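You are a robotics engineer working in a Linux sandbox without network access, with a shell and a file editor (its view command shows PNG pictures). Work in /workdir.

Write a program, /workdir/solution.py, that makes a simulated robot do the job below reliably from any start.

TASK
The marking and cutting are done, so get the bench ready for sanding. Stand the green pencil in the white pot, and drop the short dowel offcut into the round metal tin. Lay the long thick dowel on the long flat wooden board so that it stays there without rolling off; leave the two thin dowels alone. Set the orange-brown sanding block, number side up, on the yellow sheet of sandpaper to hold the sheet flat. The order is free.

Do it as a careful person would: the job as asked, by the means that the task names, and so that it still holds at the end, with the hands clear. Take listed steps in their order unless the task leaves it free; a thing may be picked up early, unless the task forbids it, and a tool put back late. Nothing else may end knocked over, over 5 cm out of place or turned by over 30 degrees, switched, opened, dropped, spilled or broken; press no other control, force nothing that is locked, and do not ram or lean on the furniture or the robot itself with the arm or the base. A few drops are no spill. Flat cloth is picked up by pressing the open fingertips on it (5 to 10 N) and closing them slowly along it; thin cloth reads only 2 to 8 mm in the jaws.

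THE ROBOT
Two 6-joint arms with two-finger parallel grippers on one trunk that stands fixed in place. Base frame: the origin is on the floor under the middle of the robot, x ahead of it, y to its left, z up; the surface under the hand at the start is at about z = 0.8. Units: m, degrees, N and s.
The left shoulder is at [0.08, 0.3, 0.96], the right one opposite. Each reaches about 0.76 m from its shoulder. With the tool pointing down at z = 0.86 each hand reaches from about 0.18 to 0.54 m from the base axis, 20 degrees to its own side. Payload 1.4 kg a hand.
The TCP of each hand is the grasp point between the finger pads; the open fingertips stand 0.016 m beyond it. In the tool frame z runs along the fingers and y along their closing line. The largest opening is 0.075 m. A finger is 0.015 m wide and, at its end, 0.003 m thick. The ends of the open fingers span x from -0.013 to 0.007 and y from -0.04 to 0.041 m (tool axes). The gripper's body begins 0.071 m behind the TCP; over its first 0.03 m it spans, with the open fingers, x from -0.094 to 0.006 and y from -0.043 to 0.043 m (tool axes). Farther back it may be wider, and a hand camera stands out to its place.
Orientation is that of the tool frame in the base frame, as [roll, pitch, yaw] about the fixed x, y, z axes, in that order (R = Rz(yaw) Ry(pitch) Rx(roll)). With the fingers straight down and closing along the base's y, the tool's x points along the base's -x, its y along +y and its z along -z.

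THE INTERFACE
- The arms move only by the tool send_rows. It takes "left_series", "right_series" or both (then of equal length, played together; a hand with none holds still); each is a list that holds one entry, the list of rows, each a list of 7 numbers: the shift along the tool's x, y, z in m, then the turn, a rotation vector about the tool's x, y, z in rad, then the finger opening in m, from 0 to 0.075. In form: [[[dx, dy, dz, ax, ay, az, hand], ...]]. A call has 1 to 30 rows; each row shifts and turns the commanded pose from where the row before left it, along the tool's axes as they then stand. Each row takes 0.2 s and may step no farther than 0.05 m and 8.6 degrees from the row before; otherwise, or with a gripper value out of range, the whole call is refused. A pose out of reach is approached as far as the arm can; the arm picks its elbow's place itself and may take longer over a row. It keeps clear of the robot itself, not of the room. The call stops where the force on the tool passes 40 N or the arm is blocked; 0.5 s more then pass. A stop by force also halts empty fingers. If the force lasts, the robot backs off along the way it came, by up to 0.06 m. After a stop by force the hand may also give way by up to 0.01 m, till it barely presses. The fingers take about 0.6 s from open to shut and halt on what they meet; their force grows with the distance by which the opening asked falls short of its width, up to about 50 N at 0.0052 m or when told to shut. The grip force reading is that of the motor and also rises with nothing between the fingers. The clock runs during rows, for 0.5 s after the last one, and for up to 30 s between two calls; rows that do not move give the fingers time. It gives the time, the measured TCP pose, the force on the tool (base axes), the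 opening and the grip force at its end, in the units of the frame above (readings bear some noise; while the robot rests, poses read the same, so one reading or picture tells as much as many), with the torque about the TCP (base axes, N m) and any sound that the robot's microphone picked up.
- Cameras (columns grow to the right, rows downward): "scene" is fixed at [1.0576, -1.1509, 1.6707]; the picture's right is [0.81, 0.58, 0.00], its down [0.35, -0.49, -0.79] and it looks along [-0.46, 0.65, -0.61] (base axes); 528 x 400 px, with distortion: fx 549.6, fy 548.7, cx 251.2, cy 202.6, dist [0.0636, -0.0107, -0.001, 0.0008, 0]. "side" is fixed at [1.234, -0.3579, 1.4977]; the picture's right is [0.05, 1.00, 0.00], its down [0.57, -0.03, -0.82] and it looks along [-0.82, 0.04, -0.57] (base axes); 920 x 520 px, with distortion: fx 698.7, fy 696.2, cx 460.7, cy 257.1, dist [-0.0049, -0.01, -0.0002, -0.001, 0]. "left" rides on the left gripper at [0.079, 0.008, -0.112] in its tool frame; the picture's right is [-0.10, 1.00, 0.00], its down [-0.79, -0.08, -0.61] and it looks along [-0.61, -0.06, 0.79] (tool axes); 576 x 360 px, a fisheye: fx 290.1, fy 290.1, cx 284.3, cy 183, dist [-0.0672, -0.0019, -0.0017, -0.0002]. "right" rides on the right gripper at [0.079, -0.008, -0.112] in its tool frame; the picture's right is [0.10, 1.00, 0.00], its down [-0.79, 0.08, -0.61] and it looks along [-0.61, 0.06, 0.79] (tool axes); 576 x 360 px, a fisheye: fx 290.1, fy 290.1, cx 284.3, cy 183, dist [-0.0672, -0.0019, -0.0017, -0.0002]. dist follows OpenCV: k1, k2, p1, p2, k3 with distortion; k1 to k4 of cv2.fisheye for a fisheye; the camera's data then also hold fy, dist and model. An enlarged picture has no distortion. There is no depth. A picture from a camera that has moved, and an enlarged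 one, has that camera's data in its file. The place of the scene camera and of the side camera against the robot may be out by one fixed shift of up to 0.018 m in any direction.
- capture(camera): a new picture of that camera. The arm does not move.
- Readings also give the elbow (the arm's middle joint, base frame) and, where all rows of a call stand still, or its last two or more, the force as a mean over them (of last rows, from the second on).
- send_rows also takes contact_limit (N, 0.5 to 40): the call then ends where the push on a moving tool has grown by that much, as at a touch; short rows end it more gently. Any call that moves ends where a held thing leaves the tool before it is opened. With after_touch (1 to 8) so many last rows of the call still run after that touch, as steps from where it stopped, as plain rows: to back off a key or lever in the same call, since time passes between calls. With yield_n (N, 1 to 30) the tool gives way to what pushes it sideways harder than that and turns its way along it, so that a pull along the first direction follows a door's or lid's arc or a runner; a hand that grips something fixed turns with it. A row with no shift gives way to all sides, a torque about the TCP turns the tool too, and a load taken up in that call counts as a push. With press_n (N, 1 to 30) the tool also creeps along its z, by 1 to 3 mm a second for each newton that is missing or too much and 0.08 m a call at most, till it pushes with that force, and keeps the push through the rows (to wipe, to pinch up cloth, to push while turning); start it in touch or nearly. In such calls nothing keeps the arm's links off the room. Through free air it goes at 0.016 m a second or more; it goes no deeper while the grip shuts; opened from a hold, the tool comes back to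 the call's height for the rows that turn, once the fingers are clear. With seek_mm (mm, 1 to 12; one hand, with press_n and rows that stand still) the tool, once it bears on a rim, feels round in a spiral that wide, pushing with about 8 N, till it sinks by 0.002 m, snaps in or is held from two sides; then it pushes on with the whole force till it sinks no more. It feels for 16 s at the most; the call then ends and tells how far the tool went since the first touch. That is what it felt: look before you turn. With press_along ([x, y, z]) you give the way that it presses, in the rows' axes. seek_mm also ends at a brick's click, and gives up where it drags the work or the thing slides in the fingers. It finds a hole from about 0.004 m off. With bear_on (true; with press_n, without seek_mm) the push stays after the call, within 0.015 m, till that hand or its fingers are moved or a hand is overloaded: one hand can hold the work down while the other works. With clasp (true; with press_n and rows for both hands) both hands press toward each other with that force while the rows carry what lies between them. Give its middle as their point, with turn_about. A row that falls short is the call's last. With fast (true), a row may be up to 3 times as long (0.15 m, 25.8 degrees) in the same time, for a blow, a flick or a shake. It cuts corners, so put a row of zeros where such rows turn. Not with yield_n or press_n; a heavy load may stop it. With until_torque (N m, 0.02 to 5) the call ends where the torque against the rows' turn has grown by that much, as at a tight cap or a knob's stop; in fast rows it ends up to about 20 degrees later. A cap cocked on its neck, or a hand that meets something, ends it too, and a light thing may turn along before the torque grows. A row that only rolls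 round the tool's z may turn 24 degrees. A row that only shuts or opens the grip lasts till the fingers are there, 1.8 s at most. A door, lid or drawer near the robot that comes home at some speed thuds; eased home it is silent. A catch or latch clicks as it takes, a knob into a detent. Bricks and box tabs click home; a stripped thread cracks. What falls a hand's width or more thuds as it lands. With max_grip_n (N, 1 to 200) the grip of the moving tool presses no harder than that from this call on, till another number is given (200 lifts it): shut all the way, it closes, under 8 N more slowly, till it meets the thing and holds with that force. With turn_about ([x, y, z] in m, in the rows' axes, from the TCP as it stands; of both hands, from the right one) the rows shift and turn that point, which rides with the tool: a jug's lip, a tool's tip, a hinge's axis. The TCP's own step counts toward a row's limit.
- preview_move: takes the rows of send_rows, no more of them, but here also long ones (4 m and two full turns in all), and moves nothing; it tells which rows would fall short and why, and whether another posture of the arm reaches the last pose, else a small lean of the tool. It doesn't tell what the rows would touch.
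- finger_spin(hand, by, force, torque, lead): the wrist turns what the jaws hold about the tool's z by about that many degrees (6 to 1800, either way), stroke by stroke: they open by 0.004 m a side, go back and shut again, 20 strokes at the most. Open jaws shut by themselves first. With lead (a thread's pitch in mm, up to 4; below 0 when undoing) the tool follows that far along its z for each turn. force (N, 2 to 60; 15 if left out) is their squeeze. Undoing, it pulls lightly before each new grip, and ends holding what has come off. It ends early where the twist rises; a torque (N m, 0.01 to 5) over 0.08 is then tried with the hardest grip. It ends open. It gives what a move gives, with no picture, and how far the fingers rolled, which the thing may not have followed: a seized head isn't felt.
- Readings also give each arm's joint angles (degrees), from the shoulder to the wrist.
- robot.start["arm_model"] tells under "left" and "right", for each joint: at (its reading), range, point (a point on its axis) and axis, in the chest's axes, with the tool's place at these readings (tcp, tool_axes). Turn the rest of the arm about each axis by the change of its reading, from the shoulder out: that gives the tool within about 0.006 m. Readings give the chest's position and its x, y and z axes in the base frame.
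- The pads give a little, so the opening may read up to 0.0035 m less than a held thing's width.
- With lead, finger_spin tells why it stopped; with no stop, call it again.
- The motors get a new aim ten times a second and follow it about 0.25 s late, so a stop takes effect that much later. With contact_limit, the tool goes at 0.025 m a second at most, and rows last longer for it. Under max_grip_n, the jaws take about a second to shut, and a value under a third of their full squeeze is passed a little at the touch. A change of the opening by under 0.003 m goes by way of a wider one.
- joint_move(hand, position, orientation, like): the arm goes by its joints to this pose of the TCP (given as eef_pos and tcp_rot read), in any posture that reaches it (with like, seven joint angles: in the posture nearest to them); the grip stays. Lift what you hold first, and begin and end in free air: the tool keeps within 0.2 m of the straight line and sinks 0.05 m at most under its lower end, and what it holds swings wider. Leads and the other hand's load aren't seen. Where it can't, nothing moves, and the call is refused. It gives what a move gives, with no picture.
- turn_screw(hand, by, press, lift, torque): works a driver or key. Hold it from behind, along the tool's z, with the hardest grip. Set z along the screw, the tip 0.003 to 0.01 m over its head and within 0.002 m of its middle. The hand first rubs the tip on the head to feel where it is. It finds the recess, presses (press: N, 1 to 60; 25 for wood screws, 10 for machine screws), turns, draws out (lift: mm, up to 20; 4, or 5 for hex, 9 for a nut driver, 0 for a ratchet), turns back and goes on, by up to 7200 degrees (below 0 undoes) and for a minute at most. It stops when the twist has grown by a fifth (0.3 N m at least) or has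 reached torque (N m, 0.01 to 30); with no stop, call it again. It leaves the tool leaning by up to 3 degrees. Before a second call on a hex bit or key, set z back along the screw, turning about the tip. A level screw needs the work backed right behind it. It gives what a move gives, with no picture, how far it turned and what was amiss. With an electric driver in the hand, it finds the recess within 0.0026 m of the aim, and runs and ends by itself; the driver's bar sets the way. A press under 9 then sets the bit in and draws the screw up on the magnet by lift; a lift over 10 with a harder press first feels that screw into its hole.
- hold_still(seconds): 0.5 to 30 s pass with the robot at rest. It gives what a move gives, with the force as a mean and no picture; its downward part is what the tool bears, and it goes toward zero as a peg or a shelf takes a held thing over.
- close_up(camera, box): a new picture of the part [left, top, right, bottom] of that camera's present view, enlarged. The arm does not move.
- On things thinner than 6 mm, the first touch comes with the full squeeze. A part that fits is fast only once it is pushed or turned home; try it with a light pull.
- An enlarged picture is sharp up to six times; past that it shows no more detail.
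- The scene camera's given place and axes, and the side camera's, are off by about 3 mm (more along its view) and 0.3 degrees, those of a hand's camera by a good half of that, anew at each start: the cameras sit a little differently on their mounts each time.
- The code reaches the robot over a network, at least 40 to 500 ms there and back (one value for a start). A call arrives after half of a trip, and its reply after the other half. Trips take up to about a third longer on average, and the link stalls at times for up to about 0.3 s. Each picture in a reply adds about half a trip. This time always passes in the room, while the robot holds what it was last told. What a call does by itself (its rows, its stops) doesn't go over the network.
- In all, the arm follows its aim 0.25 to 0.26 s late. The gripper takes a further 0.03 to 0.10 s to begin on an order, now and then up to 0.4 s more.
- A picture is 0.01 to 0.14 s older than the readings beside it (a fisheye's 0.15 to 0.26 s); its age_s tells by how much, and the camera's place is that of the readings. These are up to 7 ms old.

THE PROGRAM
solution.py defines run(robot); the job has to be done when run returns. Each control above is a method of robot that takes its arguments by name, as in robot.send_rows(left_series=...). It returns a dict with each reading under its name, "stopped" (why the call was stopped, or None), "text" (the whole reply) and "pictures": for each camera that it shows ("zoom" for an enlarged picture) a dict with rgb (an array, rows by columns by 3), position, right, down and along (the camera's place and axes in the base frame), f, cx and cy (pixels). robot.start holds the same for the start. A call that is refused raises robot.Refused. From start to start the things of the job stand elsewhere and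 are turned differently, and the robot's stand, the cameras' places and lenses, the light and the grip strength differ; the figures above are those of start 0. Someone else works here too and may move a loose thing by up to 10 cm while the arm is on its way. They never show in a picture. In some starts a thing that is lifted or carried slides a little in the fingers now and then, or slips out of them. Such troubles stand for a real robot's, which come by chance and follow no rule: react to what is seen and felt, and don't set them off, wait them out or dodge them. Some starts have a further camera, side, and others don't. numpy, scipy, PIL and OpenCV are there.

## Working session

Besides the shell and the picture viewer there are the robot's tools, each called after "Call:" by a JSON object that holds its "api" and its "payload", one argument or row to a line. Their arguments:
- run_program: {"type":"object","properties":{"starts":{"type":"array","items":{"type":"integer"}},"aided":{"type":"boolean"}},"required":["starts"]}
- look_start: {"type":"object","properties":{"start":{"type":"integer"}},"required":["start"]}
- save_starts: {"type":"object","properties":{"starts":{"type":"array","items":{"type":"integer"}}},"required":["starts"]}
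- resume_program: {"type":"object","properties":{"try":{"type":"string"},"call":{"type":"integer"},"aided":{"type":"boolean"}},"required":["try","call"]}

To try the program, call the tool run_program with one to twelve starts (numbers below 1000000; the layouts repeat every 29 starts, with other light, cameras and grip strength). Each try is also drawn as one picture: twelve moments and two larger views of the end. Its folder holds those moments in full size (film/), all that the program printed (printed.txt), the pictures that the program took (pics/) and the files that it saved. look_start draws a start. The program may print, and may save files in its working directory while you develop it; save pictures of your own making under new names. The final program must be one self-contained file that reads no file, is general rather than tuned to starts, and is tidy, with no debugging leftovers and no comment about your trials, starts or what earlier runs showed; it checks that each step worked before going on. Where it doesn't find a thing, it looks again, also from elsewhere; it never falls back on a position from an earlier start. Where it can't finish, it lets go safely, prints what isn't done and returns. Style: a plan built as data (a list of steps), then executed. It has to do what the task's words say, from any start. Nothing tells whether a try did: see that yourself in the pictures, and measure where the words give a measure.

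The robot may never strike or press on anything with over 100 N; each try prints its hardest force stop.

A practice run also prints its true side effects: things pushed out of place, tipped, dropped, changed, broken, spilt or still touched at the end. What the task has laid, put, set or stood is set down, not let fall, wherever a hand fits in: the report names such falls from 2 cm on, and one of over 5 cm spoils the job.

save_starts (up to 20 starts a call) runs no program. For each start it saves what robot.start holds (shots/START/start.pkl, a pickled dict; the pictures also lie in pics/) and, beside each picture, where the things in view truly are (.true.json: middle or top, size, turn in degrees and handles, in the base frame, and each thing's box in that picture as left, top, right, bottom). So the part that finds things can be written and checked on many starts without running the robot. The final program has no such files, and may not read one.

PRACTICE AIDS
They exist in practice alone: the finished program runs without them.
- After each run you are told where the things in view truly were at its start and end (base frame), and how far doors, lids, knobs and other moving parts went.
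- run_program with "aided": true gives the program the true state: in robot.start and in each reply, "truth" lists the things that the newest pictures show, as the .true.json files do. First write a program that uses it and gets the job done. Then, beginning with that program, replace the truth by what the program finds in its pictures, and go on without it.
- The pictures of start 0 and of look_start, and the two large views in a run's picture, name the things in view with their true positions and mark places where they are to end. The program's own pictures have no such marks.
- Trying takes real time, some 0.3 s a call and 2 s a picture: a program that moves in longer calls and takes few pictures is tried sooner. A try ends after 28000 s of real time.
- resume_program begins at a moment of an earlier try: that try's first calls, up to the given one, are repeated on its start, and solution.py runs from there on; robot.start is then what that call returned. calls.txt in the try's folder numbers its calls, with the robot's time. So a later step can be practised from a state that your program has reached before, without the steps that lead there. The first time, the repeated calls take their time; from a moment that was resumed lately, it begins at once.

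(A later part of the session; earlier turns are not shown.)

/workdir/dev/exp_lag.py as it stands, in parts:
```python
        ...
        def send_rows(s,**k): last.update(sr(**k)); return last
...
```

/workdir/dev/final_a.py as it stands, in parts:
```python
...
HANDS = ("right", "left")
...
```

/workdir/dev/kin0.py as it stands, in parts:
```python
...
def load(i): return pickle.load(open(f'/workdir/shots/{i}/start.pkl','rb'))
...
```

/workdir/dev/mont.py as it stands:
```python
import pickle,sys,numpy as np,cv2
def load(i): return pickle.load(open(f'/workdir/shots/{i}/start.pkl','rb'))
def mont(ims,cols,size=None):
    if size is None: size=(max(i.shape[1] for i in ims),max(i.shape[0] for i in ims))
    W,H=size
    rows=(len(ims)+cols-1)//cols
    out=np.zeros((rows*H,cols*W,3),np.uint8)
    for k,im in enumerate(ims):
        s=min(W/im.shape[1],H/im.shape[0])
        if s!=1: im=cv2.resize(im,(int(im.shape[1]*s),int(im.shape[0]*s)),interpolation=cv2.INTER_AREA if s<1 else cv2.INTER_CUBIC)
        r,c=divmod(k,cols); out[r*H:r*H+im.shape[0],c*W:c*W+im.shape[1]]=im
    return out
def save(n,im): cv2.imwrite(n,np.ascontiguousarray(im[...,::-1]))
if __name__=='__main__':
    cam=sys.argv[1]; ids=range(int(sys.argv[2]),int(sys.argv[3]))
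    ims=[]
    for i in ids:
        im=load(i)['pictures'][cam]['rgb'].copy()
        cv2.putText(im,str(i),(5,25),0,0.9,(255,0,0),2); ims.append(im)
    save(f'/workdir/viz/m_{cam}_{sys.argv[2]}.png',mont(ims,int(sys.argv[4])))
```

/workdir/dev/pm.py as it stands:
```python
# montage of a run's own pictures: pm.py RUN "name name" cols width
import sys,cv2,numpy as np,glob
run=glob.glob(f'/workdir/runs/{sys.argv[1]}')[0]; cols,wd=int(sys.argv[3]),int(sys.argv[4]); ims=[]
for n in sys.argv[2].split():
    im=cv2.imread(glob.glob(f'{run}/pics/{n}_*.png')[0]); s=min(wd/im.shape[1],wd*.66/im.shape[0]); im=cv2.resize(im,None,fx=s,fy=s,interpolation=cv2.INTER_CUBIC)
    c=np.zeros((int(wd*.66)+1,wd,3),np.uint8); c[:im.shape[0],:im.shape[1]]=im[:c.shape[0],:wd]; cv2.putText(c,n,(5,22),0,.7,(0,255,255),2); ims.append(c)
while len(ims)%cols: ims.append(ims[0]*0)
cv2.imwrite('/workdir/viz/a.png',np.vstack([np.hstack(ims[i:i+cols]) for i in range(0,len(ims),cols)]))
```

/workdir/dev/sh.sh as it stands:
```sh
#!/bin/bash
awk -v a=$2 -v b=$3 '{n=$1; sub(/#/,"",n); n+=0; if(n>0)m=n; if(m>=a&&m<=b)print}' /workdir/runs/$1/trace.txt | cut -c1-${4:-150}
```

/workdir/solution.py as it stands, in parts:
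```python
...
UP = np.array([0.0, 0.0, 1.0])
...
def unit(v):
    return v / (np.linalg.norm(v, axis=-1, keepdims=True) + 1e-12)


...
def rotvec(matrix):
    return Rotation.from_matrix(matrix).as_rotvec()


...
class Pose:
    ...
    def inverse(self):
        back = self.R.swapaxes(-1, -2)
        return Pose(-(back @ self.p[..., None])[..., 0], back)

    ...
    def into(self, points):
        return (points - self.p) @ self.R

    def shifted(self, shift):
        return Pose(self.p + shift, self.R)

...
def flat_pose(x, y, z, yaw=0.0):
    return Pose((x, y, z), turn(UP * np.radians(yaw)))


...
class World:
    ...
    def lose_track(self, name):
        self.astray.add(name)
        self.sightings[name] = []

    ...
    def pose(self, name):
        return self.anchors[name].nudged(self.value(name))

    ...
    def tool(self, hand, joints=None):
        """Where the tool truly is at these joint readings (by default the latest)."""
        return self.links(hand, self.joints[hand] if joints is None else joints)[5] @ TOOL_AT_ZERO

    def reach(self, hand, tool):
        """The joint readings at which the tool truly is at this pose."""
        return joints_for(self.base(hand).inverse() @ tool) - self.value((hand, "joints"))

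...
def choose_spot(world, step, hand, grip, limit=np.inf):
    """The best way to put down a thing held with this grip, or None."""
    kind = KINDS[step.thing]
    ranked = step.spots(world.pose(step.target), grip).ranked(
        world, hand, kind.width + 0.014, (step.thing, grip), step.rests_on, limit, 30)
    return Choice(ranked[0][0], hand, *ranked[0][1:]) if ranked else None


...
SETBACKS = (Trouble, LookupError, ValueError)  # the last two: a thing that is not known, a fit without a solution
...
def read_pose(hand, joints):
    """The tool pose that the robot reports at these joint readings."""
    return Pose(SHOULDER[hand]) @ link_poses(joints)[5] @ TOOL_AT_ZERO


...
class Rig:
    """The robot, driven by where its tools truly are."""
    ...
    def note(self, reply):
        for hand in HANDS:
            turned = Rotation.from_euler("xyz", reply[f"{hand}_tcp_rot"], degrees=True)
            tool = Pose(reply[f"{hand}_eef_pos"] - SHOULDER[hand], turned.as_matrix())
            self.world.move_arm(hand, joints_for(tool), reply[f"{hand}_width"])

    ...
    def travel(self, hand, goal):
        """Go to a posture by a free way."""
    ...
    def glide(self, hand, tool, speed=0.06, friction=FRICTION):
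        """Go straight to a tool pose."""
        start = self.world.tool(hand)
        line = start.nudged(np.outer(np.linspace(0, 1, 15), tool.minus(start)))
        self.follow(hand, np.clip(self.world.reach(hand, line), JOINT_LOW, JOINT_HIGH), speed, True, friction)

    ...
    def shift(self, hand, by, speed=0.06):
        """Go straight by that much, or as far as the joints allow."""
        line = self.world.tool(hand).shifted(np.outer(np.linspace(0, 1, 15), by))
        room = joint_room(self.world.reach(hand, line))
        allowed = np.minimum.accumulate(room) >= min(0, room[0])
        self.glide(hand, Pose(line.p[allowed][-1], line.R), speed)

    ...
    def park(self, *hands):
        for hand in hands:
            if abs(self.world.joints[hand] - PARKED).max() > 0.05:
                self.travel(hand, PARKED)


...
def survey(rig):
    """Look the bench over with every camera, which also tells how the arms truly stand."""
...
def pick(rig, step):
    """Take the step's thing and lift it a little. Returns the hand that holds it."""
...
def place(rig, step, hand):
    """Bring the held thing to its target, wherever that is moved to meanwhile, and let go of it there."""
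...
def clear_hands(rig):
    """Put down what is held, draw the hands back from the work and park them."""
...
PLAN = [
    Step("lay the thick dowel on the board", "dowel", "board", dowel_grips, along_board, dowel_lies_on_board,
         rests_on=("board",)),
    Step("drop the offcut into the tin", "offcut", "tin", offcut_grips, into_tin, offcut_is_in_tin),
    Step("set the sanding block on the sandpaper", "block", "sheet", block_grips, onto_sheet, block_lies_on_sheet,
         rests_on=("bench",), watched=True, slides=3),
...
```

```bash
cd /workdir; export OPENBLAS_NUM_THREADS=1; python3 dev/pm.py 034_start332 "036 037 046 055 056 061" 2 640; cat dev/build.sh dev/debug.py
```

```text
#!/bin/bash
cd /workdir; cat parts/*.py > solution.py
[ "$1" != final ] && cat dev/debug.py >> solution.py
python3 -c "import ast;ast.parse(open('/workdir/solution.py').read())"; wc -l solution.py


# ---- development wrapper (not part of the final program)
import pickle as _pickle, time as _time, traceback as _tb
np.set_printoptions(precision=1, suppress=True, linewidth=220)
_NAMES={'pencil':'pencil','pen pot':'pot','dowel end':'offcut','scrap tin':'tin','thick four-spot dowel':'dowel','backer board':'board','coarse sanding block':'block','sandpaper sheet':'sheet'}
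_LOG=[];_T=[0];_N=[0]
class _Spy:
    def __init__(s,robot): s._r=robot; s.start=robot.start; s.Refused=robot.Refused; _LOG.append(('start',{},robot.start))
    def __getattr__(s,n):
        f=getattr(s._r,n)
        def g(**k):
            r=f(**k); _N[0]+=1; _LOG.append((n,k,dict(r))); _T[0]=r.get('t',_T[0])
            if r.get('stopped'): print(f'#{_N[0]} STOPPED',r['stopped'])
            for key in r:
                if 'sound' in key or 'reach' in key or 'heard' in key: print(f'#{_N[0]} NOTE',key,r[key])
            return r
        return g
def _show(w,v,label):
    im=v.rgb.copy()
    for n in w.anchors:
        o=w.outline(v,n); off,cl=o.edges(3); g=(cl>.5)&(abs(off)<1.6)
        for uv,col in((o.pixels[g],(0,255,255)),(o.pixels[~g],(255,0,0))):
            for q in uv: cv2.circle(im,tuple((q*16).astype(int)),10,col,-1,cv2.LINE_AA,4)
    cv2.putText(im,label,(5,22),0,.7,(255,255,0),2); return im
def _deco(w,v,P0):
    O={n:w.outline(v,n) for n in w.anchors}; v.share={n:o.share for n,o in O.items()}; v.support={n:o.support() for n,o in O.items()}
    v.moved=[n for n in w.anchors if n not in P0 or apart(n,P0[n],w.pose(n))>.005]
_look=Rig.look
def _dlook(s,camera,*a,**k):
    w=s.world; before=_pickle.dumps((w.mean,w.cov,{n:(p.p,p.R) for n,p in w.anchors.items()},dict(w.joints),dict(w.widths),dict(w.bench_shades),{},{h:l and (l[0],l[1].p,l[1].R) for h,l in w.loads.items()},set(w.astray),{n:[[(p.p,p.R,m) for p,m in s] for s in S] for n,S in w.sightings.items()},1))
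    P0={n:w.pose(n) for n in w.anchors}; t=_time.process_time(); v=_look(s,camera,*a,**k)
    _deco(w,v,P0)
    for n in v.moved:
        if n in P0 and _N[0]>20 and apart(n,P0[n],w.pose(n))>.012: print(f'#{_N[0]} JUMP {camera} {n} {apart(n,P0[n],w.pose(n))*1e3:.0f}',w.holder(n) or '')
    _LOG.append(('look',dict(camera=camera,args=a,call=_N[0]),before))
    o=f'#{_N[0]} t{_T[0]:.0f} {camera} {_time.process_time()-t:.1f}s '+''.join(str(min(9,int(v.support[n]*10))) if v.share.get(n,0)>.1 else '-' for n in KINDS)+f' moved {v.moved}'
    T={_NAMES[t['name']]:np.array(t['centre']) for t in _LOG[-2][2].get('truth',[]) if t['name'] in _NAMES}
    d={n:(w.pose(n).p-T[n])*1e3 for n in T if w.knows(n)}
    if len(d)>=5 or not hasattr(s,'_off'): s._off=np.median(list(d.values()),0)*(1,1,0) if d else np.zeros(3)
    o+=''.join(f' {n}{e-s._off}' for n,e in d.items() if np.linalg.norm(e-s._off)>5)
    for h,l in w.loads.items():
        if l: g=l[1].inverse(); o+=f' | {l[0]} in hand {g.p*1e3} ax {np.degrees(np.arctan2(g.R[2,0],abs(g.R[0,0]))):.0f} w {w.widths[h]*1e3:.1f}'
    print(o,v.doubted-v.seen or ''); cv2.imwrite(f'v{_N[0]:03d}.jpg',_show(w,v,f'{_N[0]} {camera}')[...,::-1]); return v
Rig.look=_dlook
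_FIRST=[];_glide=Rig.glide
def _dglide(s,hand,*a,**k): _glide(s,hand,*a,**k); _FIRST.append(s.world.tool(hand).p)
Rig.glide=_dglide
_travel=Rig.travel
def _dtravel(s,hand,goal):
    _travel(s,hand,goal); print(f'#{_N[0]} travel {hand} to {s.world.tool(hand,goal).p*1e3} err {(s.world.tool(hand).p-s.world.tool(hand,goal).p)*1e3}')
Rig.travel=_dtravel
_settle=Rig.settle
def _dsettle(s,hand,tool,*a,**k):
    _FIRST.clear(); n=_N[0]; m=_settle(s,hand,tool,*a,**k); r=_LOG[-1][2]
    print(f'#{_N[0]} settle x{_N[0]-n} to {tool.p*1e3} err {(s.world.tool(hand).p-tool.p)*1e3} first {(_FIRST[0]-tool.p)*1e3} lead {(read_pose(hand,s.aims[hand]).p-read_pose(hand,s.world.joints[hand]).p)*1e3} F {np.array(r[hand+"_force"])}'); return m
Rig.settle=_dsettle
_lower=lower
def lower(rig,hand,tool,back):
    n=_N[0]; _lower(rig,hand,tool,back); print(f'#{_N[0]} lower x{_N[0]-n} err {(rig.world.tool(hand).p-tool.p)*1e3}')
_jaws=Rig.jaws
def _djaws(s,hand,opening,*a,**k):
    p=s.world.tool(hand).p; n=_N[0]; _jaws(s,hand,opening,*a,**k); r=_LOG[-1][2]
    if n==_N[0]: return
    print(f'#{_N[0]} jaws {opening*1e3:.0f} -> {s.world.widths[hand]*1e3:.1f} grip {r[hand+"_grasp_force"]} moved {(s.world.tool(hand).p-p)*1e3}')
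Rig.jaws=_djaws
_ci=close_in
def close_in(rig,name,*a,**k):
    r=_ci(rig,name,*a,**k)
    if not r: print(f'{_N[0]} backed off',name)
    return r
_gl=glance
def glance(rig,*a):
    r=_gl(rig,*a)
    if r: print(f'{_N[0]} amiss',r)
    return r
for _nm in ('slide','put_back','find'):
    def _wrap(f,nm):
        def g(rig,*a): print(f'#{_N[0]} {nm}' if nm=='find' else f'{_N[0]} {nm}',[x for x in a if isinstance(x,(str,np.ndarray))]); return f(rig,*a)
        return g
    globals()[_nm]=_wrap(globals()[_nm],_nm)
_pa=World.patch_area
def _dpa(s,v,n,h): a=_pa(s,v,n,h); print(f'#{_N[0]} patch {n} {a*1e6:.0f}'); return a
World.patch_area=_dpa
def _chk(f):
    def g(rig):
        n=_N[0]; r=f(rig); print(('#' if r and _N[0]-n<9 else '')+f'{_N[0]} check {f.__name__} {r} in {_N[0]-n} calls'); return r
    return g
PLAN=[s._replace(check=_chk(s.check)) for s in PLAN]
_run=run
def run(robot):
    import io,contextlib
    buf=io.StringIO()
    with contextlib.redirect_stdout(buf):
        try: _run(_Spy(robot))
        except Exception: print('TROUBLE CRASH',_tb.format_exc())
    open('trace.txt','w').write(buf.getvalue())
    print('\n'.join(l[:200] for l in buf.getvalue().splitlines() if not l.startswith('#') or 'STOPPED' in l or 'JUMP' in l))
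    _pickle.dump(_LOG,open('log.pkl','wb'))
```

View /workdir/viz/a.png

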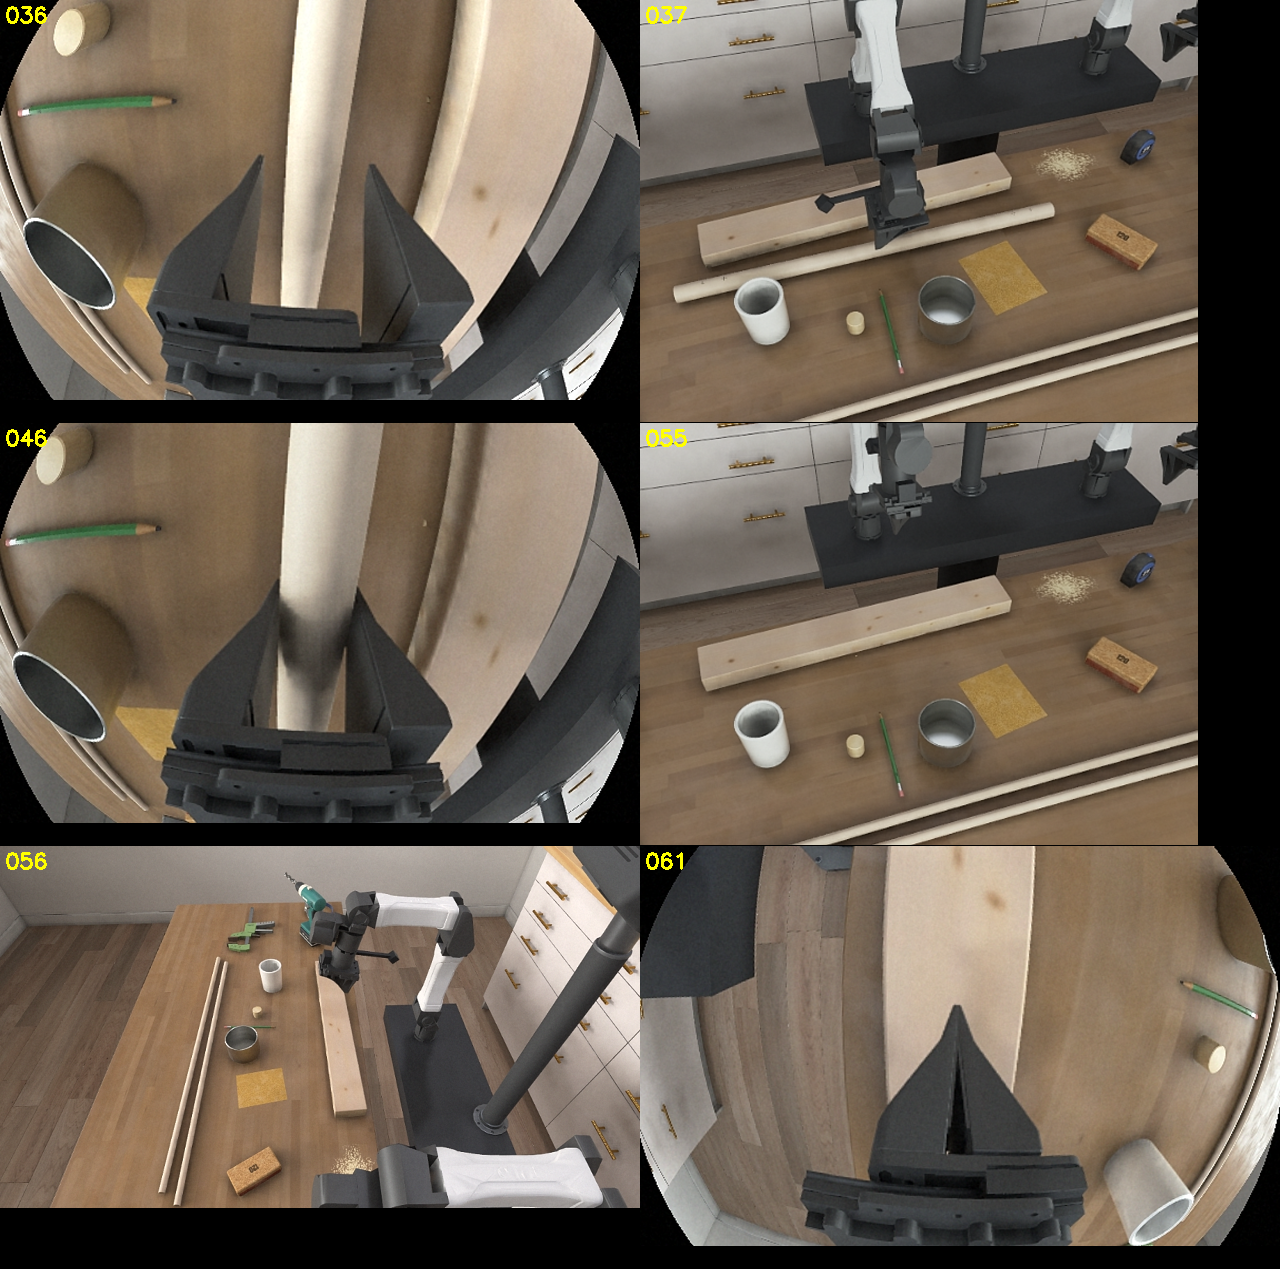

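```bash
cd /workdir; grep -l "dowel slipped" runs/*/printed.txt runs/*/trace.txt 2>/dev/null | cut -d/ -f2 | sort -u | tr '\n' ' '; echo; ls runs | wc -l; cat dev/t_drop.py | head -40; cat dev/t_sl.py | head -30; cat dev/ed.py; df -h /workdir | tail -1
```

```text
010_start92 012_start122 022_start215 022_start227 022_start230 023_start237 023_start238 029_start329 034_start332 034_start341 
146
from lib import *
rows=[]
for d in sorted(glob.glob(f'/workdir/runs/{sys.argv[1]}/log.pkl')):
    L=[e for e in pickle.load(open(d,'rb')) if e[0]=='send_rows']
    def get(e,n):
        t=e[2].get('truth',[]); t=t['things'] if isinstance(t,dict) else t
        t=[x for x in t if x['name']==n]; return t[0] if t else None
    for k,e in enumerate(L[:-3]):
        for h in HANDS:
            if e[1].get('max_grip_n')==8 and h+'_series' in e[1] and abs(e[2][h+'_width']-.063)<.002:
                b=[get(x,'coarse sanding block') for x in L[k-3:k+4]]; s=[get(x,'sandpaper sheet') for x in L[k-3:k+4]]
                if None in b or None in s or np.hypot(*(np.array(b[3]['centre'])-s[3]['centre'])[:2])>.04: continue
                n=lambda a,b:int(round(np.linalg.norm((np.array(a['centre'])-b['centre'])[:2])*1e3))
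                rows.append((round((b[3]['foot_top_z'][0]-.8)*1e3),b[3]['tilt'],n(s[0],s[3]),n(b[3],b[6]),n(s[3],s[6]),d.split('/')[3].replace('start',''),round(float(np.array(L[k-2][2][h+'_force'])[2]),1)))
rows.sort()
for f in sorted({r[0] for r in rows}): print('foot',f,' '.join(f't{r[1]}:{r[2]}/{r[3]}/{r[4]}' for r in rows if r[0]==f))
import re,glob,sys,numpy as np,os
for d in sorted(glob.glob('/workdir/runs/01[1-9]*')):
    if not os.path.exists(d+'/trace.txt'): continue
    prev=None
    for l in open(d+'/trace.txt'):
        m=re.match(r'#(\d+) t\d+ (\w+) .*\| (\w+) in hand \[(.*?)\] ax (\S+)',l)
        if 'slipped' in l: print(os.path.basename(d),l.strip()[:120])
        if not m: 
            if 'jaws' in l: prev=None
            continue
        g=np.array(m[4].split(),float); ax=float(m[5])
        e=re.search(r' '+m[3]+r'\[(.*?)\]',l); e=np.array(e[1].split(),float) if e else np.zeros(3)
        if np.linalg.norm(e)>12 or (prev is not None and (np.linalg.norm(g-prev[0])>6 or abs(ax-prev[1])>4)):
            print(os.path.basename(d),m[1],m[2],m[3],'err',e,'hand',prev,'->',g,ax)
        prev=g,ax
def sub(f,a,b):
    f='/workdir/'+f; s=open(f).read(); assert s.count(a)==1,(f,a,s.count(a)); open(f,'w').write(s.replace(a,b))
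G,R,V,W,P,RG,J=('parts/'+x+'.py' for x in '10_geometry 20_robot 30_vision 40_world 50_planning 60_rig 70_job'.split())
/dev/vda        252G   14G   68G  17% /
```

```bash
cd /workdir; export OPENBLAS_NUM_THREADS=1; cat > dev/t_slip.py <<'E'
from lib import *
for d in sorted(glob.glob('/workdir/runs/*/log.pkl')):
    try: L=[e for e in pickle.load(open(d,'rb')) if e[0] not in('look',)]
    except Exception as ex: continue
    prev={}
    for k,e in enumerate(L):
        r=e[2]
        for h in HANDS:
            if h+'_width' not in r: continue
            w=r[h+'_width']
            if e[0]=='send_rows' and h+'_series' in e[1] and h in prev and prev[h][0]>0.005 and w<0.003 and e[1][h+'_series'][0][0][6]==0 and prev[h][3]==0:
                rows=np.array(e[1][h+'_series'][0])
                print(d.split('/')[3],k,h,'w',round(prev[h][0]*1e3,1),'from',np.round(np.array(prev[h][1])*1e3),'to',np.round(np.array(r[h+'_eef_pos'])*1e3),'rows',len(rows),'len',round(np.linalg.norm(rows[:,:3],axis=1).sum()*1e3),'dt',round(r['t']-prev[h][2],1),r.get('stopped'))
            prev[h]=(w,r[h+'_eef_pos'],r['t'],e[1][h+'_series'][0][-1][6] if h+'_series' in e[1] else (prev[h][3] if h in prev else 1))
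E
python3 dev/t_slip.py | cut -c1-230
```

```text
010_start92 29 right w 31.2 from [ 447. -382.  819.] to [ 447. -382.  854.] rows 5 len 45 dt 1.8 None
012_start122 31 right w 31.3 from [ 489. -281.  846.] to [ 457. -325.  897.] rows 12 len 191 dt 2.8 stopped in row 7 (right hand): the held thing left the tool; the commanded pose is now the measured one
016_start210 99 right w 62.9 from [474.   9. 827.] to [471.   8. 856.] rows 5 len 35 dt 2.6 stopped in row 5 (right hand): the held thing left the tool; the commanded pose is now the measured one
019_start226 140 right w 6.0 from [ 449. -354.  847.] to [ 449. -353.  930.] rows 6 len 85 dt 2.4 stopped in row 6 (right hand): the held thing left the tool; the commanded pose is now the measured one
022_start215 34 right w 31.3 from [ 386. -309.  853.] to [ 281. -382.  883.] rows 10 len 153 dt 3.4 None
022_start227 38 right w 31.2 from [ 392. -382.  855.] to [ 282. -386.  886.] rows 9 len 135 dt 3.3 stopped in row 9 (right hand): the held thing left the tool; the commanded pose is now the measured one
023_start237 35 right w 31.2 from [ 447. -384.  820.] to [ 447. -383.  862.] rows 6 len 50 dt 2.3 stopped in row 6 (right hand): the held thing left the tool; the commanded pose is now the measured one
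023_start237 62 right w 31.2 from [ 454. -381.  855.] to [ 330. -382.  889.] rows 10 len 149 dt 4.1 stopped in row 10 (right hand): the held thing left the tool; the commanded pose is now the measured one
023_start237 199 right w 5.7 from [ 531. -467.  857.] to [ 531. -466.  928.] rows 6 len 73 dt 2.9 None
023_start238 35 right w 31.3 from [ 493. -283.  820.] to [ 494. -282.  864.] rows 6 len 50 dt 2.0 None
026_start244 103 right w 62.9 from [569.  49. 817.] to [559.  43. 854.] rows 6 len 49 dt 2.7 stopped in row 6 (right hand): the held thing left the tool; the commanded pose is now the measured one
026_start246 108 left w 63.0 from [482.  61. 854.] to [ 501. -105.  868.] rows 13 len 173 dt 4.5 stopped in row 13 (left hand): the held thing left the tool; the commanded pose is now the measured one
026_start248 145 right w 6.1 from [ 502. -470.  818.] to [ 503. -469.  858.] rows 6 len 51 dt 1.8 None
```

```bash
cd /workdir; cp -r parts parts_v9; cat > dev/exp_dow.py <<'E'


# ---- experiment: where the dowel goes once it has left the fingers
def _where(r):
    t=r.get('truth',[]); t=t['things'] if isinstance(t,dict) else t
    t=[x for x in t if x['name']=='thick four-spot dowel']
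    return (np.round(np.array(t[0]['centre'])*1e3),t[0].get('turn',t[0].get('yaw')),t[0].get('tilt')) if t else None
def _run(robot):
    rig=Rig(robot); survey(rig); step=PLAN[0]
    try:
        hand=pick(rig,step); place(rig,step,hand); print('no slip')
    except Trouble as e:
        print(e)
        for e in [e for e in _LOG if e[0]=='send_rows'][-3:]:
            rows=np.array(e[1]['right_series'][0]); print('call t',e[2]['t'],np.array(e[2]['right_eef_pos'])*1e3,e[2]['stopped'],_where(e[2]),np.round(np.linalg.norm(rows[:,:3],axis=1)*1e3),[(k,e[2][k]) for k in e[2] if 'sound' in k])
        for i in range(8):
            r=robot.hold_still(seconds=.5); r=robot.capture(camera='side' if 'side' in rig.fixed_cameras else 'scene'); print(round(r['t'],2),_where(r))
E
dev/build.sh; cat dev/exp_dow.py >> solution.py; python3 - <<'E'
import pickle,glob
L=pickle.load(open(glob.glob('/workdir/runs/028_start281/log.pkl')[0],'rb'))
e=[e for e in L if e[0]=='send_rows'][20]
print({k:(v if k not in('pictures','truth','text') else type(v)) for k,v in e[2].items()}); print(e[2]['truth'][:3] if isinstance(e[2]['truth'],list) else e[2]['truth'].keys()); print(e[2]['text'][:1500])
E
```

```text
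1875 solution.py
{'stopped': None, 'text': <class 'str'>, 't': 82.2, 'left_eef_pos': [0.3152, 0.3001, 1.0612], 'left_tcp_rot': [179.8, 15.3, 179.8], 'left_force': [1.8, 0.7, 0.8], 'left_ft_torque': [0.01, -0.01, -0.01], 'left_width': 0.0751, 'left_grasp_force': 0.1, 'left_joint angles': [0.1, -5.3, 0.0, 90.2, 79.8, 90.2, -0.1], 'left_elbow': [0.055, 0.3001, 1.223], 'right_eef_pos': [0.4446, -0.3798, 0.8556], 'right_tcp_rot': [179.6, 1.1, -89.8], 'right_force': [-0.4, 0.0, -4.3], 'right_ft_torque': [-0.07, -0.06, -0.01], 'right_width': 0.0313, 'right_grasp_force': 58.1, 'right_joint angles': [-5.8, 30.3, 0.0, 94.7, 55.5, 88.9, -96.0], 'right_elbow': [0.2121, -0.315, 1.1879], "right joints allow a turn about the tool's z of": [220.0, -20.0], 'chest position': [-0.0001, -0.0, 0.96], 'chest axes': [[1.0, 0.0, 0.0], [0.0, 1.0, 0.0], [0.0, 0.0, 1.0]], 'truth': <class 'list'>, 'pictures': <class 'dict'>}
[{'name': 'pencil', 'centre': [0.503, -0.363, 0.804], 'size': [0.172, 0.008, 0.008], 'yaw': -103.0, 'tilt': 0, 'foot_top_z': [0.8, 0.808]}, {'name': 'pen pot', 'centre': [0.582, -0.701, 0.85], 'size': [0.08, 0.078, 0.1], 'yaw': 92.0, 'tilt': 0, 'foot_top_z': [0.8, 0.9]}, {'name': 'dowel end', 'centre': [0.544, -0.49, 0.815], 'size': [0.031, 0.031, 0.03], 'yaw': 163.0, 'tilt': 0, 'foot_top_z': [0.8, 0.83]}]
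t: 82.2
left_eef_pos: [0.3152, 0.3001, 1.0612]
left_tcp_rot: [179.8, 15.3, 179.8]
left_force: [1.8, 0.7, 0.8]
left_ft_torque: [0.01, -0.01, -0.01]
left_width: 0.0751
left_grasp_force: 0.1
left_joint angles: [0.1, -5.3, 0.0, 90.2, 79.8, 90.2, -0.1]
left_elbow: [0.055, 0.3001, 1.223]
right_eef_pos: [0.4446, -0.3798, 0.8556]
right_tcp_rot: [179.6, 1.1, -89.8]
right_force: [-0.4, 0.0, -4.3]
right_ft_torque: [-0.07, -0.06, -0.01]
right_width: 0.0313
right_grasp_force: 58.1
right_joint angles: [-5.8, 30.3, 0.0, 94.7, 55.5, 88.9, -96.0]
right_elbow: [0.2121, -0.315, 1.1879]
right joints allow a turn about the tool's z of: [220.0, -20.0]
chest position: [-0.0001, -0.0, 0.96]
chest axes: [[1.0, 0.0, 0.0], [0.0, 1.0, 0.0], [0.0, 0.0, 1.0]]
```

Call:
{"api": "run_program", "payload": {
  "starts": [332],
  "aided": true
}}

```text
start 332: the program ran to its end; ended at 93 s after 39 calls; force stops 0; side effects: none; picture: runs/035_start332/film.png
truly, at the start (base frame, m): pencil middle [0.625, -0.399, 0.804], turned 178.0 degrees; pen pot middle [0.557, -0.606, 0.85], turned 57.0 degrees; dowel end middle [0.601, -0.457, 0.815], turned 34.0 degrees; scrap tin middle [0.632, -0.298, 0.835], turned -98.0 degrees; thick four-spot dowel middle [0.45, -0.38, 0.816], turned 90.0 degrees; backer board top top [0.331, -0.382, 0.838], turned 93.0 degrees; coarse sanding block middle [0.566, 0.094, 0.816], turned 31.0 degrees; sandpaper sheet middle [0.57, -0.16, 0.8], its own corners [[0.649, -0.204, 0.8], [0.629, -0.091, 0.8], [0.491, -0.115, 0.8], [0.511, -0.229, 0.8]], 100% lying open; tape measure middle [0.34, 0.27, 0.833], turned 110.0 degrees; sander switch middle [0.451, 0.457, 0.887], slid to 0.0 (shut 0.0, open 0.016); palm sander middle [0.415,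 0.474, 0.867], turned 164.0 degrees; battery pack middle [0.339, 0.518, 0.885], turned 162.0 degrees; backer board middle [0.331, -0.382, 0.819], turned 93.0 degrees; fine sanding block middle [0.7, 0.28, 0.816], turned 82.0 degrees; cordless drill middle [0.399, -0.908, 0.936], turned -62.0 degrees; battery pack middle [0.398, -0.906, 0.823], turned -62.0 degrees
truly, at the end (base frame, m): pencil middle [0.625, -0.399, 0.804], turned 178.0 degrees; pen pot middle [0.557, -0.606, 0.85], turned 57.0 degrees; dowel end middle [0.601, -0.457, 0.815], turned 34.0 degrees; scrap tin middle [0.632, -0.298, 0.835], turned -98.0 degrees; thick four-spot dowel middle [0.444, -0.377, 0.816], turned 90.0 degrees; backer board top top [0.331, -0.382, 0.838], turned 93.0 degrees; coarse sanding block middle [0.566, 0.094, 0.816], turned 31.0 degrees; sandpaper sheet middle [0.57, -0.16, 0.8], its own corners [[0.649, -0.204, 0.8], [0.629, -0.091, 0.8], [0.491, -0.115, 0.8], [0.511, -0.229, 0.8]], 100% lying open; backer board middle [0.331, -0.382, 0.819], turned 93.0 degrees; tape measure middle [0.34, 0.27, 0.833], turned 110.0 degrees; thin dowel middle [0.747, -0.29, 0.808], turned 90.0 degrees; thin dowel middle [0.786, -0.32, 0.808], turned 90.0 degrees
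truly, parts that move: sander switch slides from 0 (shut) to 16 (open) mm: 0 at the start, 0 to 0 on the way, 0 at the end; drill direction switch slides from -6 (shut) to 6 (open) mm: 6 at the start, 6 to 6 on the way, 6 at the end
#37 STOPPED stopped in row 7 (right hand): the held thing left the tool; the commanded pose is now the measured one
the dowel slipped out of the fingers
call t 85.6 [ 449.  -384.1  820.4] None (array([ 449., -380.,  816.]), 90.0, 1) [4. 0.] []
call t 87.9 [ 444.9 -381.7  854.8] None (array([ 445., -378.,  849.]), 90.0, 1) [10. 11. 11. 11.  6.  0.] []
call t 91.2 [ 373.2 -386.3  892.5] stopped in row 7 (right hand): the held thing left the tool; the commanded pose is now the measured one (array([ 444., -377.,  816.]), 90.0, 7) [ 6. 15. 22. 21. 21. 
TROUBLE CRASH Traceback (most recent call last):
  File "solution.py", line 1886, in _run
    hand=pick(rig,step); place(rig,step,hand); print('no slip')
                         ~~~~~^^^^^^^^^^^^^^^
  File "solution.py", line 1580, in place
    rig.travel(hand, world.reach(hand, choice.tool.shifted(choice.back)))
    ~~~~~~~~~~^^^^^^^^^^^^^^^^^^^^^^^^^^^^^^^^^^^^^^^^^^^^^^^^^^^^^^^^^^^
  File "solution.py", line 1827, in _dtravel
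    _travel(s,hand,goal); print(f'#{_N[0]} travel {hand} to {s.world.tool(hand,goal).p*1e3} err {(s.world.tool(hand).p-s.world.tool(hand,goal).p)*1e3}')
    ~~~~~~~^^^^^^^^^^^^^
  File "solution.py", line 1319, in travel
    self.follow(hand, path, 0.12 if self.world.loads[hand] else 0.17, keep_bias=False)
    ~~~~~~~~~~~^^^^^^^^^^^^^^^^^^^^^^^^^^^^^^^^^^^^^^^^^^^^^^^^^^^^^^^^^^^^^^^^^^^^^^^
  File "solution.py", line 1311, in follow
    self.send({hand: np.clip(aims + aims[-1:], JOINT_LOW, JOINT_HIGH)})
    ~~~~~~~~~^^^^^^^^^^^^^^^^^^^^^^^^^^^^^^^^^^^^^^^^^^^^^^^^^^^^^^^^^^
  File "solution.py", line 1269, in send
    self.play({hand: resample(rows[hand], marks, wanted) for hand in rows})
    ~~~~~~~~~^^^^^^^^^^^^^^^^^^^^^^^^^^^^^^^^^^^^^^^^^^^^^^^^^^^^^^^^^^^^^^
  File "solution.py", line 1292, in play
    raise Trouble(f"the {load[0]} slipped out of the fingers")
<run_path>.Trouble: the dowel slipped out of the fingers

During handling of the above exception, another exception occurred:

Traceback (most recent call last):
  File "solution.py", line 1871, in run
    try: _run(_Spy(robot))
         ~~~~^^^^^^^^^^^^^
  File "solution.py", line 1892, in _run
    r=robot.hold_still(seconds=.5); r=robot.capture(camera='side' if 'side' in rig.fixed_cameras else 'scene'); print(round(r['t'],2),_where(r))
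                                                                                                                            ~^^^^^
KeyError: 't'
```

```bash
cd /workdir; cat > dev/exp_dow.py <<'E'


# ---- experiment: how far the dowel rolls when it is let go on the move over the board
def _truth(r,n):
    t=[x for x in r.get('truth',[]) if x['name']==n]
    return t[0] if t else None
def _where(r):
    t,b=_truth(r,'thick four-spot dowel'),_truth(r,'backer board')
    if not(t and b): return None
    B=flat_pose(*b['centre'],b['yaw']%180); p=B.into(np.array(t['centre']))
    return f"{-p[1]*1e3:.0f}/{(p[2]-.035)*1e3:.0f}/y{(t['yaw']-b['yaw']+90)%180-90:.0f}t{t['tilt']}"
def _run(robot):
    rig=Rig(robot); survey(rig); step=PLAN[0]; w=rig.world
    for v,gap in [(.02,.035),(.04,.015),(.04,.035),(.06,.015),(.06,.035),(.08,.015),(.08,.035),(.11,.015),(.11,.035)]:
        try:
            hand=pick(rig,step); c=choose_spot(w,step,hand,w.loads[hand][1])
            out=unit(w.pose('board').R[:,1]*np.sign(w.pose('board').R[0,1]))
            end=c.tool.shifted(UP*gap+out*.025); n=int(.05/v/.2)+1
            start=end.shifted(out*v*.2*n)
            rig.travel(hand,w.reach(hand,start.shifted(UP*(.035-gap)))); rig.glide(hand,start)
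            line=start.shifted(-np.outer(np.arange(n+3)*v*.2,out))
            P=read_pose(hand,w.reach(hand,line)+rig.aims[hand]-w.joints[hand]); S=P[:-1].inverse()@P[1:]
            op=np.r_[np.zeros(n),.075,.075]
            r=robot.send_rows(**{hand+'_series':[np.c_[S.p,rotvec(S.R),op].tolist()]}); o=[_where(r)]
            for i in range(4): r=robot.hold_still(seconds=.5 if i<3 else 2); r2=robot.capture(camera='scene'); o.append(_where(r2))
            print('v',v,'gap',gap,o)
            w.loads[hand]=None; rig.openings[hand]=.075; rig.aims[hand]=(w.reach(hand,line)+rig.aims[hand]-w.joints[hand])[-1]; rig.note(r)
            w.lose_track('dowel'); rig.shift(hand,UP*.06); rig.park(hand)
            if o[-1] is None: break
        except SETBACKS as e:
            print(e); clear_hands(rig)
            if 'found' in str(e): break
E
dev/build.sh; cat dev/exp_dow.py >> solution.py
```

```text
1875 solution.py
```

Call:
{"api": "run_program", "payload": {
  "starts": [335,340],
  "aided": true
}}

```text
start 335: the program ran to its end; ended at 204 s after 90 calls; force stops 0; side effects: none; picture: runs/036_start335/film.png
truly, at the start (base frame, m): pencil middle [0.512, -0.416, 0.804], turned -106.0 degrees; pen pot middle [0.622, -0.64, 0.85], turned -112.0 degrees; dowel end middle [0.683, -0.431, 0.815], turned 58.0 degrees; scrap tin middle [0.635, -0.307, 0.835], turned -127.0 degrees; thick four-spot dowel middle [0.45, -0.38, 0.816], turned 90.0 degrees; backer board top top [0.331, -0.382, 0.838], turned 93.0 degrees; coarse sanding block middle [0.488, 0.088, 0.816], turned -6.0 degrees; sandpaper sheet middle [0.57, -0.16, 0.8], its own corners [[0.649, -0.204, 0.8], [0.629, -0.091, 0.8], [0.491, -0.115, 0.8], [0.511, -0.229,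 0.8]], 100% lying open; tape measure middle [0.34, 0.27, 0.833], turned 110.0 degrees; sander switch middle [0.451, 0.457, 0.887], slid to 0.0 (shut 0.0, open 0.016); palm sander middle [0.415, 0.474, 0.867], turned 164.0 degrees; battery pack middle [0.339, 0.518, 0.885], turned 162.0 degrees; backer board middle [0.331, -0.382, 0.819], turned 93.0 degrees; fine sanding block middle [0.7, 0.28, 0.816], turned 82.0 degrees; cordless drill middle [0.399, -0.908, 0.936], turned -62.0 degrees; battery pack middle [0.398, -0.906, 0.823], turned -62.0 degrees
truly, at the end (base frame, m): pencil middle [0.512, -0.416, 0.804], turned -106.0 degrees; pen pot middle [0.622, -0.64, 0.85], turned -112.0 degrees; dowel end middle [0.683, -0.431, 0.815], turned 58.0 degrees; scrap tin middle [0.635, -0.307, 0.835], turned -127.0 degrees; thick four-spot dowel middle [0.357, -0.38, 0.854], turned 93.0 degrees; backer board top top [0.331, -0.382, 0.838], turned 93.0 degrees; coarse sanding block middle [0.488, 0.088, 0.816], turned -6.0 degrees; sandpaper sheet middle [0.57, -0.16, 0.8], its own corners [[0.649, -0.204, 0.8], [0.629, -0.091, 0.8], [0.491, -0.115, 0.8], [0.511, -0.229, 0.8]], 100% lying open; tape measure middle [0.34, 0.27, 0.833], turned 110.0 degrees; backer board middle [0.331, -0.382, 0.819], turned 93.0 degrees; sander switch middle [0.451, 0.457, 0.887], slid to 0.0 (shut 0.0, open 0.016); battery pack middle [0.339, 0.518, 0.885], turned 162.0 degrees; palm sander middle [0.415, 0.474, 0.867], turned 164.0 degrees
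truly, parts that move: sander switch slides from 0 (shut) to 16 (open) mm: 0 at the start, 0 to 0 on the way, 0 at the end; drill direction switch slides from -6 (shut) to 6 (open) mm: 6 at the start, 6 to 6 on the way, 6 at the end
v 0.02 gap 0.035 ['26/0/y0t0', '26/0/y0t0', '26/0/y0t0', '26/0/y0t0', '26/0/y0t0']
the dowel cannot be found

start 340: the program ran to its end; ended at 206 s after 90 calls; force stops 0; side effects: none; picture: runs/036_start340/film.png
truly, at the start (base frame, m): pencil middle [0.47, -0.41, 0.804], turned 90.0 degrees; pen pot middle [0.492, -0.68, 0.85], turned 8.0 degrees; dowel end middle [0.601, -0.494, 0.815], turned -54.0 degrees; scrap tin middle [0.539, -0.326, 0.835], turned -87.0 degrees; thick four-spot dowel middle [0.4, -0.38, 0.816], turned 90.0 degrees; backer board top top [0.281, -0.382, 0.838], turned 93.0 degrees; coarse sanding block middle [0.584, -0.006, 0.816], turned -142.0 degrees; sandpaper sheet middle [0.52, -0.16, 0.8], its own corners [[0.599, -0.204, 0.8], [0.579, -0.091, 0.8], [0.441, -0.115, 0.8], [0.461, -0.229, 0.8]], 100% lying open; tape measure middle [0.29, 0.27, 0.833], turned 110.0 degrees; backer board middle [0.281, -0.382, 0.819], turned 93.0 degrees; sander switch middle [0.401, 0.457, 0.887], slid to 0.0 (shut 0.0, open 0.016); palm sander middle [0.365, 0.474, 0.867], turned 164.0 degrees; battery pack middle [0.289, 0.518, 0.885], turned 162.0 degrees; fine sanding block middle [0.65, 0.28, 0.816], turned 82.0 degrees; thin dowel middle [0.697, -0.29, 0.808], turned 90.0 degrees; thin dowel middle [0.736, -0.32, 0.808], turned 90.0 degrees
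truly, at the end (base frame, m): pencil middle [0.47, -0.41, 0.804], turned 90.0 degrees; pen pot middle [0.492, -0.68, 0.85], turned 8.0 degrees; dowel end middle [0.601, -0.494, 0.815], turned -54.0 degrees; scrap tin middle [0.539, -0.326, 0.835], turned -87.0 degrees; thick four-spot dowel middle [0.306, -0.375, 0.854], turned 94.0 degrees; backer board top top [0.281, -0.382, 0.838], turned 93.0 degrees; coarse sanding block middle [0.584, -0.006, 0.816], turned -142.0 degrees; sandpaper sheet middle [0.52, -0.16, 0.8], its own corners [[0.599, -0.204, 0.8], [0.579, -0.091, 0.8], [0.441, -0.115, 0.8], [0.461, -0.229, 0.8]], 100% lying open; tape measure middle [0.29, 0.27, 0.833], turned 110.0 degrees; sander switch middle [0.401, 0.457, 0.887], slid to 0.0 (shut 0.0, open 0.016); backer board middle [0.281, -0.382, 0.819], turned 93.0 degrees; palm sander middle [0.365, 0.474, 0.867], turned 164.0 degrees; battery pack middle [0.289, 0.518, 0.885], turned 162.0 degrees; fine sanding block middle [0.65, 0.28, 0.816], turned 82.0 degrees
truly, parts that move: sander switch slides from 0 (shut) to 16 (open) mm: 0 at the start, 0 to 0 on the way, 0 at the end
v 0.02 gap 0.035 ['25/0/y1t0', '25/0/y1t0', '25/0/y1t0', '25/0/y1t0', '25/0/y1t0']
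the dowel cannot be found
```

```bash
cd /workdir; dev/sh.sh 036_start335 44 70 200; cat dev/lib.py; cat dev/t_m.py
```

```text
#49 travel right to [ 308.3 -295.5 1058.9] err [-3.4  0.2 -1.4]
#49 find ['dowel', 'board']
#50 t99 scene 1.2s 909-8969999 moved [] pencil[-1.8 -4.7  0. ] dowel[49.7  2.8 35. ] block[-7.3  0.4 -0. ] {'dowel'}
#51 t99 side 1.1s 909-99699-8 moved [] pencil[-1.7 -4.8  0. ] dowel[49.8  2.6 35. ] block[-7.5  0.4 -0. ] {'dowel'}
#52 t99 scene 1.0s 909-8969999 moved [] pencil[-1.7 -4.8  0. ] dowel[49.8  2.6 35. ] block[-7.4  0.4 -0. ] {'dowel'}
#53 t99 side 1.1s 909-99699-8 moved [] pencil[-1.6 -4.9  0. ] dowel[49.8  2.4 35. ] block[-7.5  0.3 -0. ] {'dowel'}
#54 travel right to [ 324.5 -425.5  899.4] err [-2.3  0.1  0.2]
#55 t110 right 1.7s 409-5---8-1 moved [] pencil[-1.9 -4.8 -0. ] dowel[49.8  2.4 35. ] block[-7.6  0.3 -0. ] {'offcut'}
#56 travel right to [ 308.5 -295.8 1059. ] err [-2.5  0.1 -0.3]
#57 travel right to [ 369.4 -410.1  966.4] err [-2.1  0.1 -1.2]
#58 t123 right 0.4s 909-7---9-6 moved [] pencil[-2.2 -4.7 -0. ] dowel[49.8  2.4 35. ] block[-7.5  0.3 -0. ] {'dowel'}
#59 travel right to [ 307.7 -296.5 1059. ] err [-2.4  0.2  0.5]
#60 travel right to [ 373.  -296.3  998.2] err [-2.2  0.7 -1.5]
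#61 t132 right 1.6s 809-98895-- moved [] pencil[-1.8 -4.7 -0. ] dowel[50.2  2.4 35. ] block[-7.   0.3 -0. ] {'dowel'}
#62 travel right to [ 449.1 -454.3  982.1] err [-1.6  0.1  0.3]
#63 t136 right 0.9s 809-39-99-5 moved [] pencil[-1.9 -4.8 -0. ] dowel[50.1  2.3 35. ] block[-7.1  0.2 -0. ] {'pot', 'dowel'}
#64 travel right to [ 440.8 -167.8  975.7] err [-4.5  1.5  0.6]
#65 t142 right 1.0s 909--959--8 moved [] pencil[-2.1 -5.  -0. ] dowel[50.   2.2 35. ] block[-7.4  0.  -0. ] {'dowel'}
#66 travel right to [ 308.1 -296.7 1058.3] err [-1.3  0.6 -0. ]
#67 travel left to [414.8 145.  987.2] err [ 0.6 -0.2  0.3]
#68 t149 left 0.8s 909---69-9- moved [] pencil[-2.1 -5.  -0. ] dowel[50.   2.2 35. ] block[-7.3  0.  -0. ] {'dowel'}
#69 travel left to [421.5  73.3 946.8] err [-0.7  1.1 -0.7]
#70 t152 left 1.0s 9-7---69-8- moved [] pencil[-2.1 -4.9 -0. ] dowel[50.   2.3 35. ] block[-7.4 -0.1 -0. ] 
import sys,pickle,json,glob,time
sys.path.insert(0,'/workdir/dev')
for _f in sorted(glob.glob('/workdir/parts/[1-9]*.py')): exec(compile(open(_f).read(),_f,'exec'))
from mont import load,mont,save
np.set_printoptions(precision=1,suppress=True,linewidth=220)
NAMES={'pencil':'pencil','pen pot':'pot','dowel end':'offcut','scrap tin':'tin','thick four-spot dowel':'dowel','backer board':'board','coarse sanding block':'block','sandpaper sheet':'sheet','thin dowel':'thin dowel','fine sanding block':'grey block'}
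def truthposes(T,out=None):
    out={} if out is None else out
    for t in T:
        if t['name']=='backer board top': t=dict(name='backer board',centre=[*t['top'][:2],.819],yaw=t['yaw'])
        n=NAMES.get(t['name'])
        if not n: continue
        y=t.get('yaw')
        if y is None: c=np.array(t['own_corners']); y=heading(c[0]-c[3])
        if n=='thin dowel' and n in out and abs(out[n].p[0]-t['centre'][0])>.01: n='other thin dowel'
        out[n]=flat_pose(*t['centre'],y)
    return out
def starttruth(i):
    out={}
    for c in ['scene','side','left','right']:
        try: truthposes(json.load(open(f'/workdir/shots/{i%29}/pics/000_{c}.true.json'))['things'],out)
        except FileNotFoundError: pass
    return out
def feed(w,r):
    for h in HANDS:
        T=Pose(np.array(r[h+'_eef_pos'])-SHOULDER[h],Rotation.from_euler('xyz',r[h+'_tcp_rot'],degrees=True).as_matrix())
        w.joints[h]=joints_for(T); w.widths[h]=r[h+'_width']
def show(w,v,S=1,robot=True,label=''):
    im=cv2.resize(v.rgb,None,fx=S,fy=S,interpolation=cv2.INTER_CUBIC)
    def dots(uv,col,r=10):
        for q in (uv+.5)*S-.5: cv2.circle(im,tuple((q*16).astype(int)),r,col,-1,cv2.LINE_AA,4)
    for n in w.anchors:
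        o=w.outline(v,n); off,cl=o.edges(3); g=(cl>.5)&(abs(off)<1.6); dots(o.pixels[g],(0,255,255)); dots(o.pixels[~g],(255,0,0))
    if robot:
        for s,P in v.robot_parts:
            X,sp,_=silhouette(s,P,v.pose.p); X=(X[:,None]+np.linspace(-.5,.5,12)[:,None]*sp[:,None]).reshape(-1,3); uv,ok=v.project(X); dots(uv[ok],(255,0,255),5)
    cv2.putText(im,label,(5,22),0,.7,(255,255,0),2)
    return im
def errs(w,T):
    names=[n for n in T if w.knows(n) and 'thin' not in n]
    if not names: return 'nothing'
    d={n:w.pose(n).p-T[n].p for n in names}; m=np.median(list(d.values()),0); o=f'off {m[:2]*1e3} '
    for n in T:
        if not w.knows(n): o+=f'[{n} MISSING] '
        elif n in d:
            e=np.linalg.norm(d[n]-m)*1e3; y=(heading(w.pose(n).R[:,0])-heading(T[n].R[:,0])+90)%180-90 if len(KINDS[n].turns)>1 and n!='offcut' else 0
            o+=f'{n[:3]} {e:.0f}' +(f'/{y:.0f}' if abs(y)>2 else '')+('!!! ' if e>10 or abs(y)>5 else ' ')
    return o
def restore(run,call,apply=True):
    """World right after (or before) the look whose capture was call number `call`."""
    L=pickle.load(open(glob.glob('/workdir/runs/'+run+'*')[0]+'/log.pkl','rb'))
    for k,e in enumerate(L):
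        if e[0]=='look' and e[1]['call']==call: break
    else: raise KeyError(call)
    st=pickle.loads(e[2]); w=World()
    w.mean,w.cov,an,w.joints,w.widths,w.bench_shades,w.inside,lo=st[:8]
    w.astray=st[8] if len(st)>8 else set()
    if len(st)>10: w.sightings={n:[[(Pose(p,R),m) for p,R,m in s] for s in S] for n,S in st[9].items()}
    w.anchors={n:Pose(*p) for n,p in an.items()}; w.loads={h:l and (l[0],Pose(l[1],l[2])) for h,l in lo.items()}
    cam=e[1]['camera']; pic=L[k-1][2]['pictures'][cam]
    v=w.observe(cam,pic,*e[1]['args']) if apply else None
    return w,v,pic,e[1],L[k-1][2]
from mont import mont,save
import sys,glob,cv2
ims=[]
for a in sys.argv[1].split():
    r,n=a.split(':'); run=glob.glob('/workdir/runs/'+r.replace('_','_start')+'*')[0]
    im=cv2.imread(f'{run}/v{int(n):03d}.jpg')[...,::-1].copy(); cv2.putText(im,r,(5,50),0,.7,(255,255,0),2); ims.append(im)
W=int(sys.argv[3]) if len(sys.argv)>3 else 576
save('/workdir/viz/a.png',mont(ims,int(sys.argv[2]),(W,W*5//8)))
```

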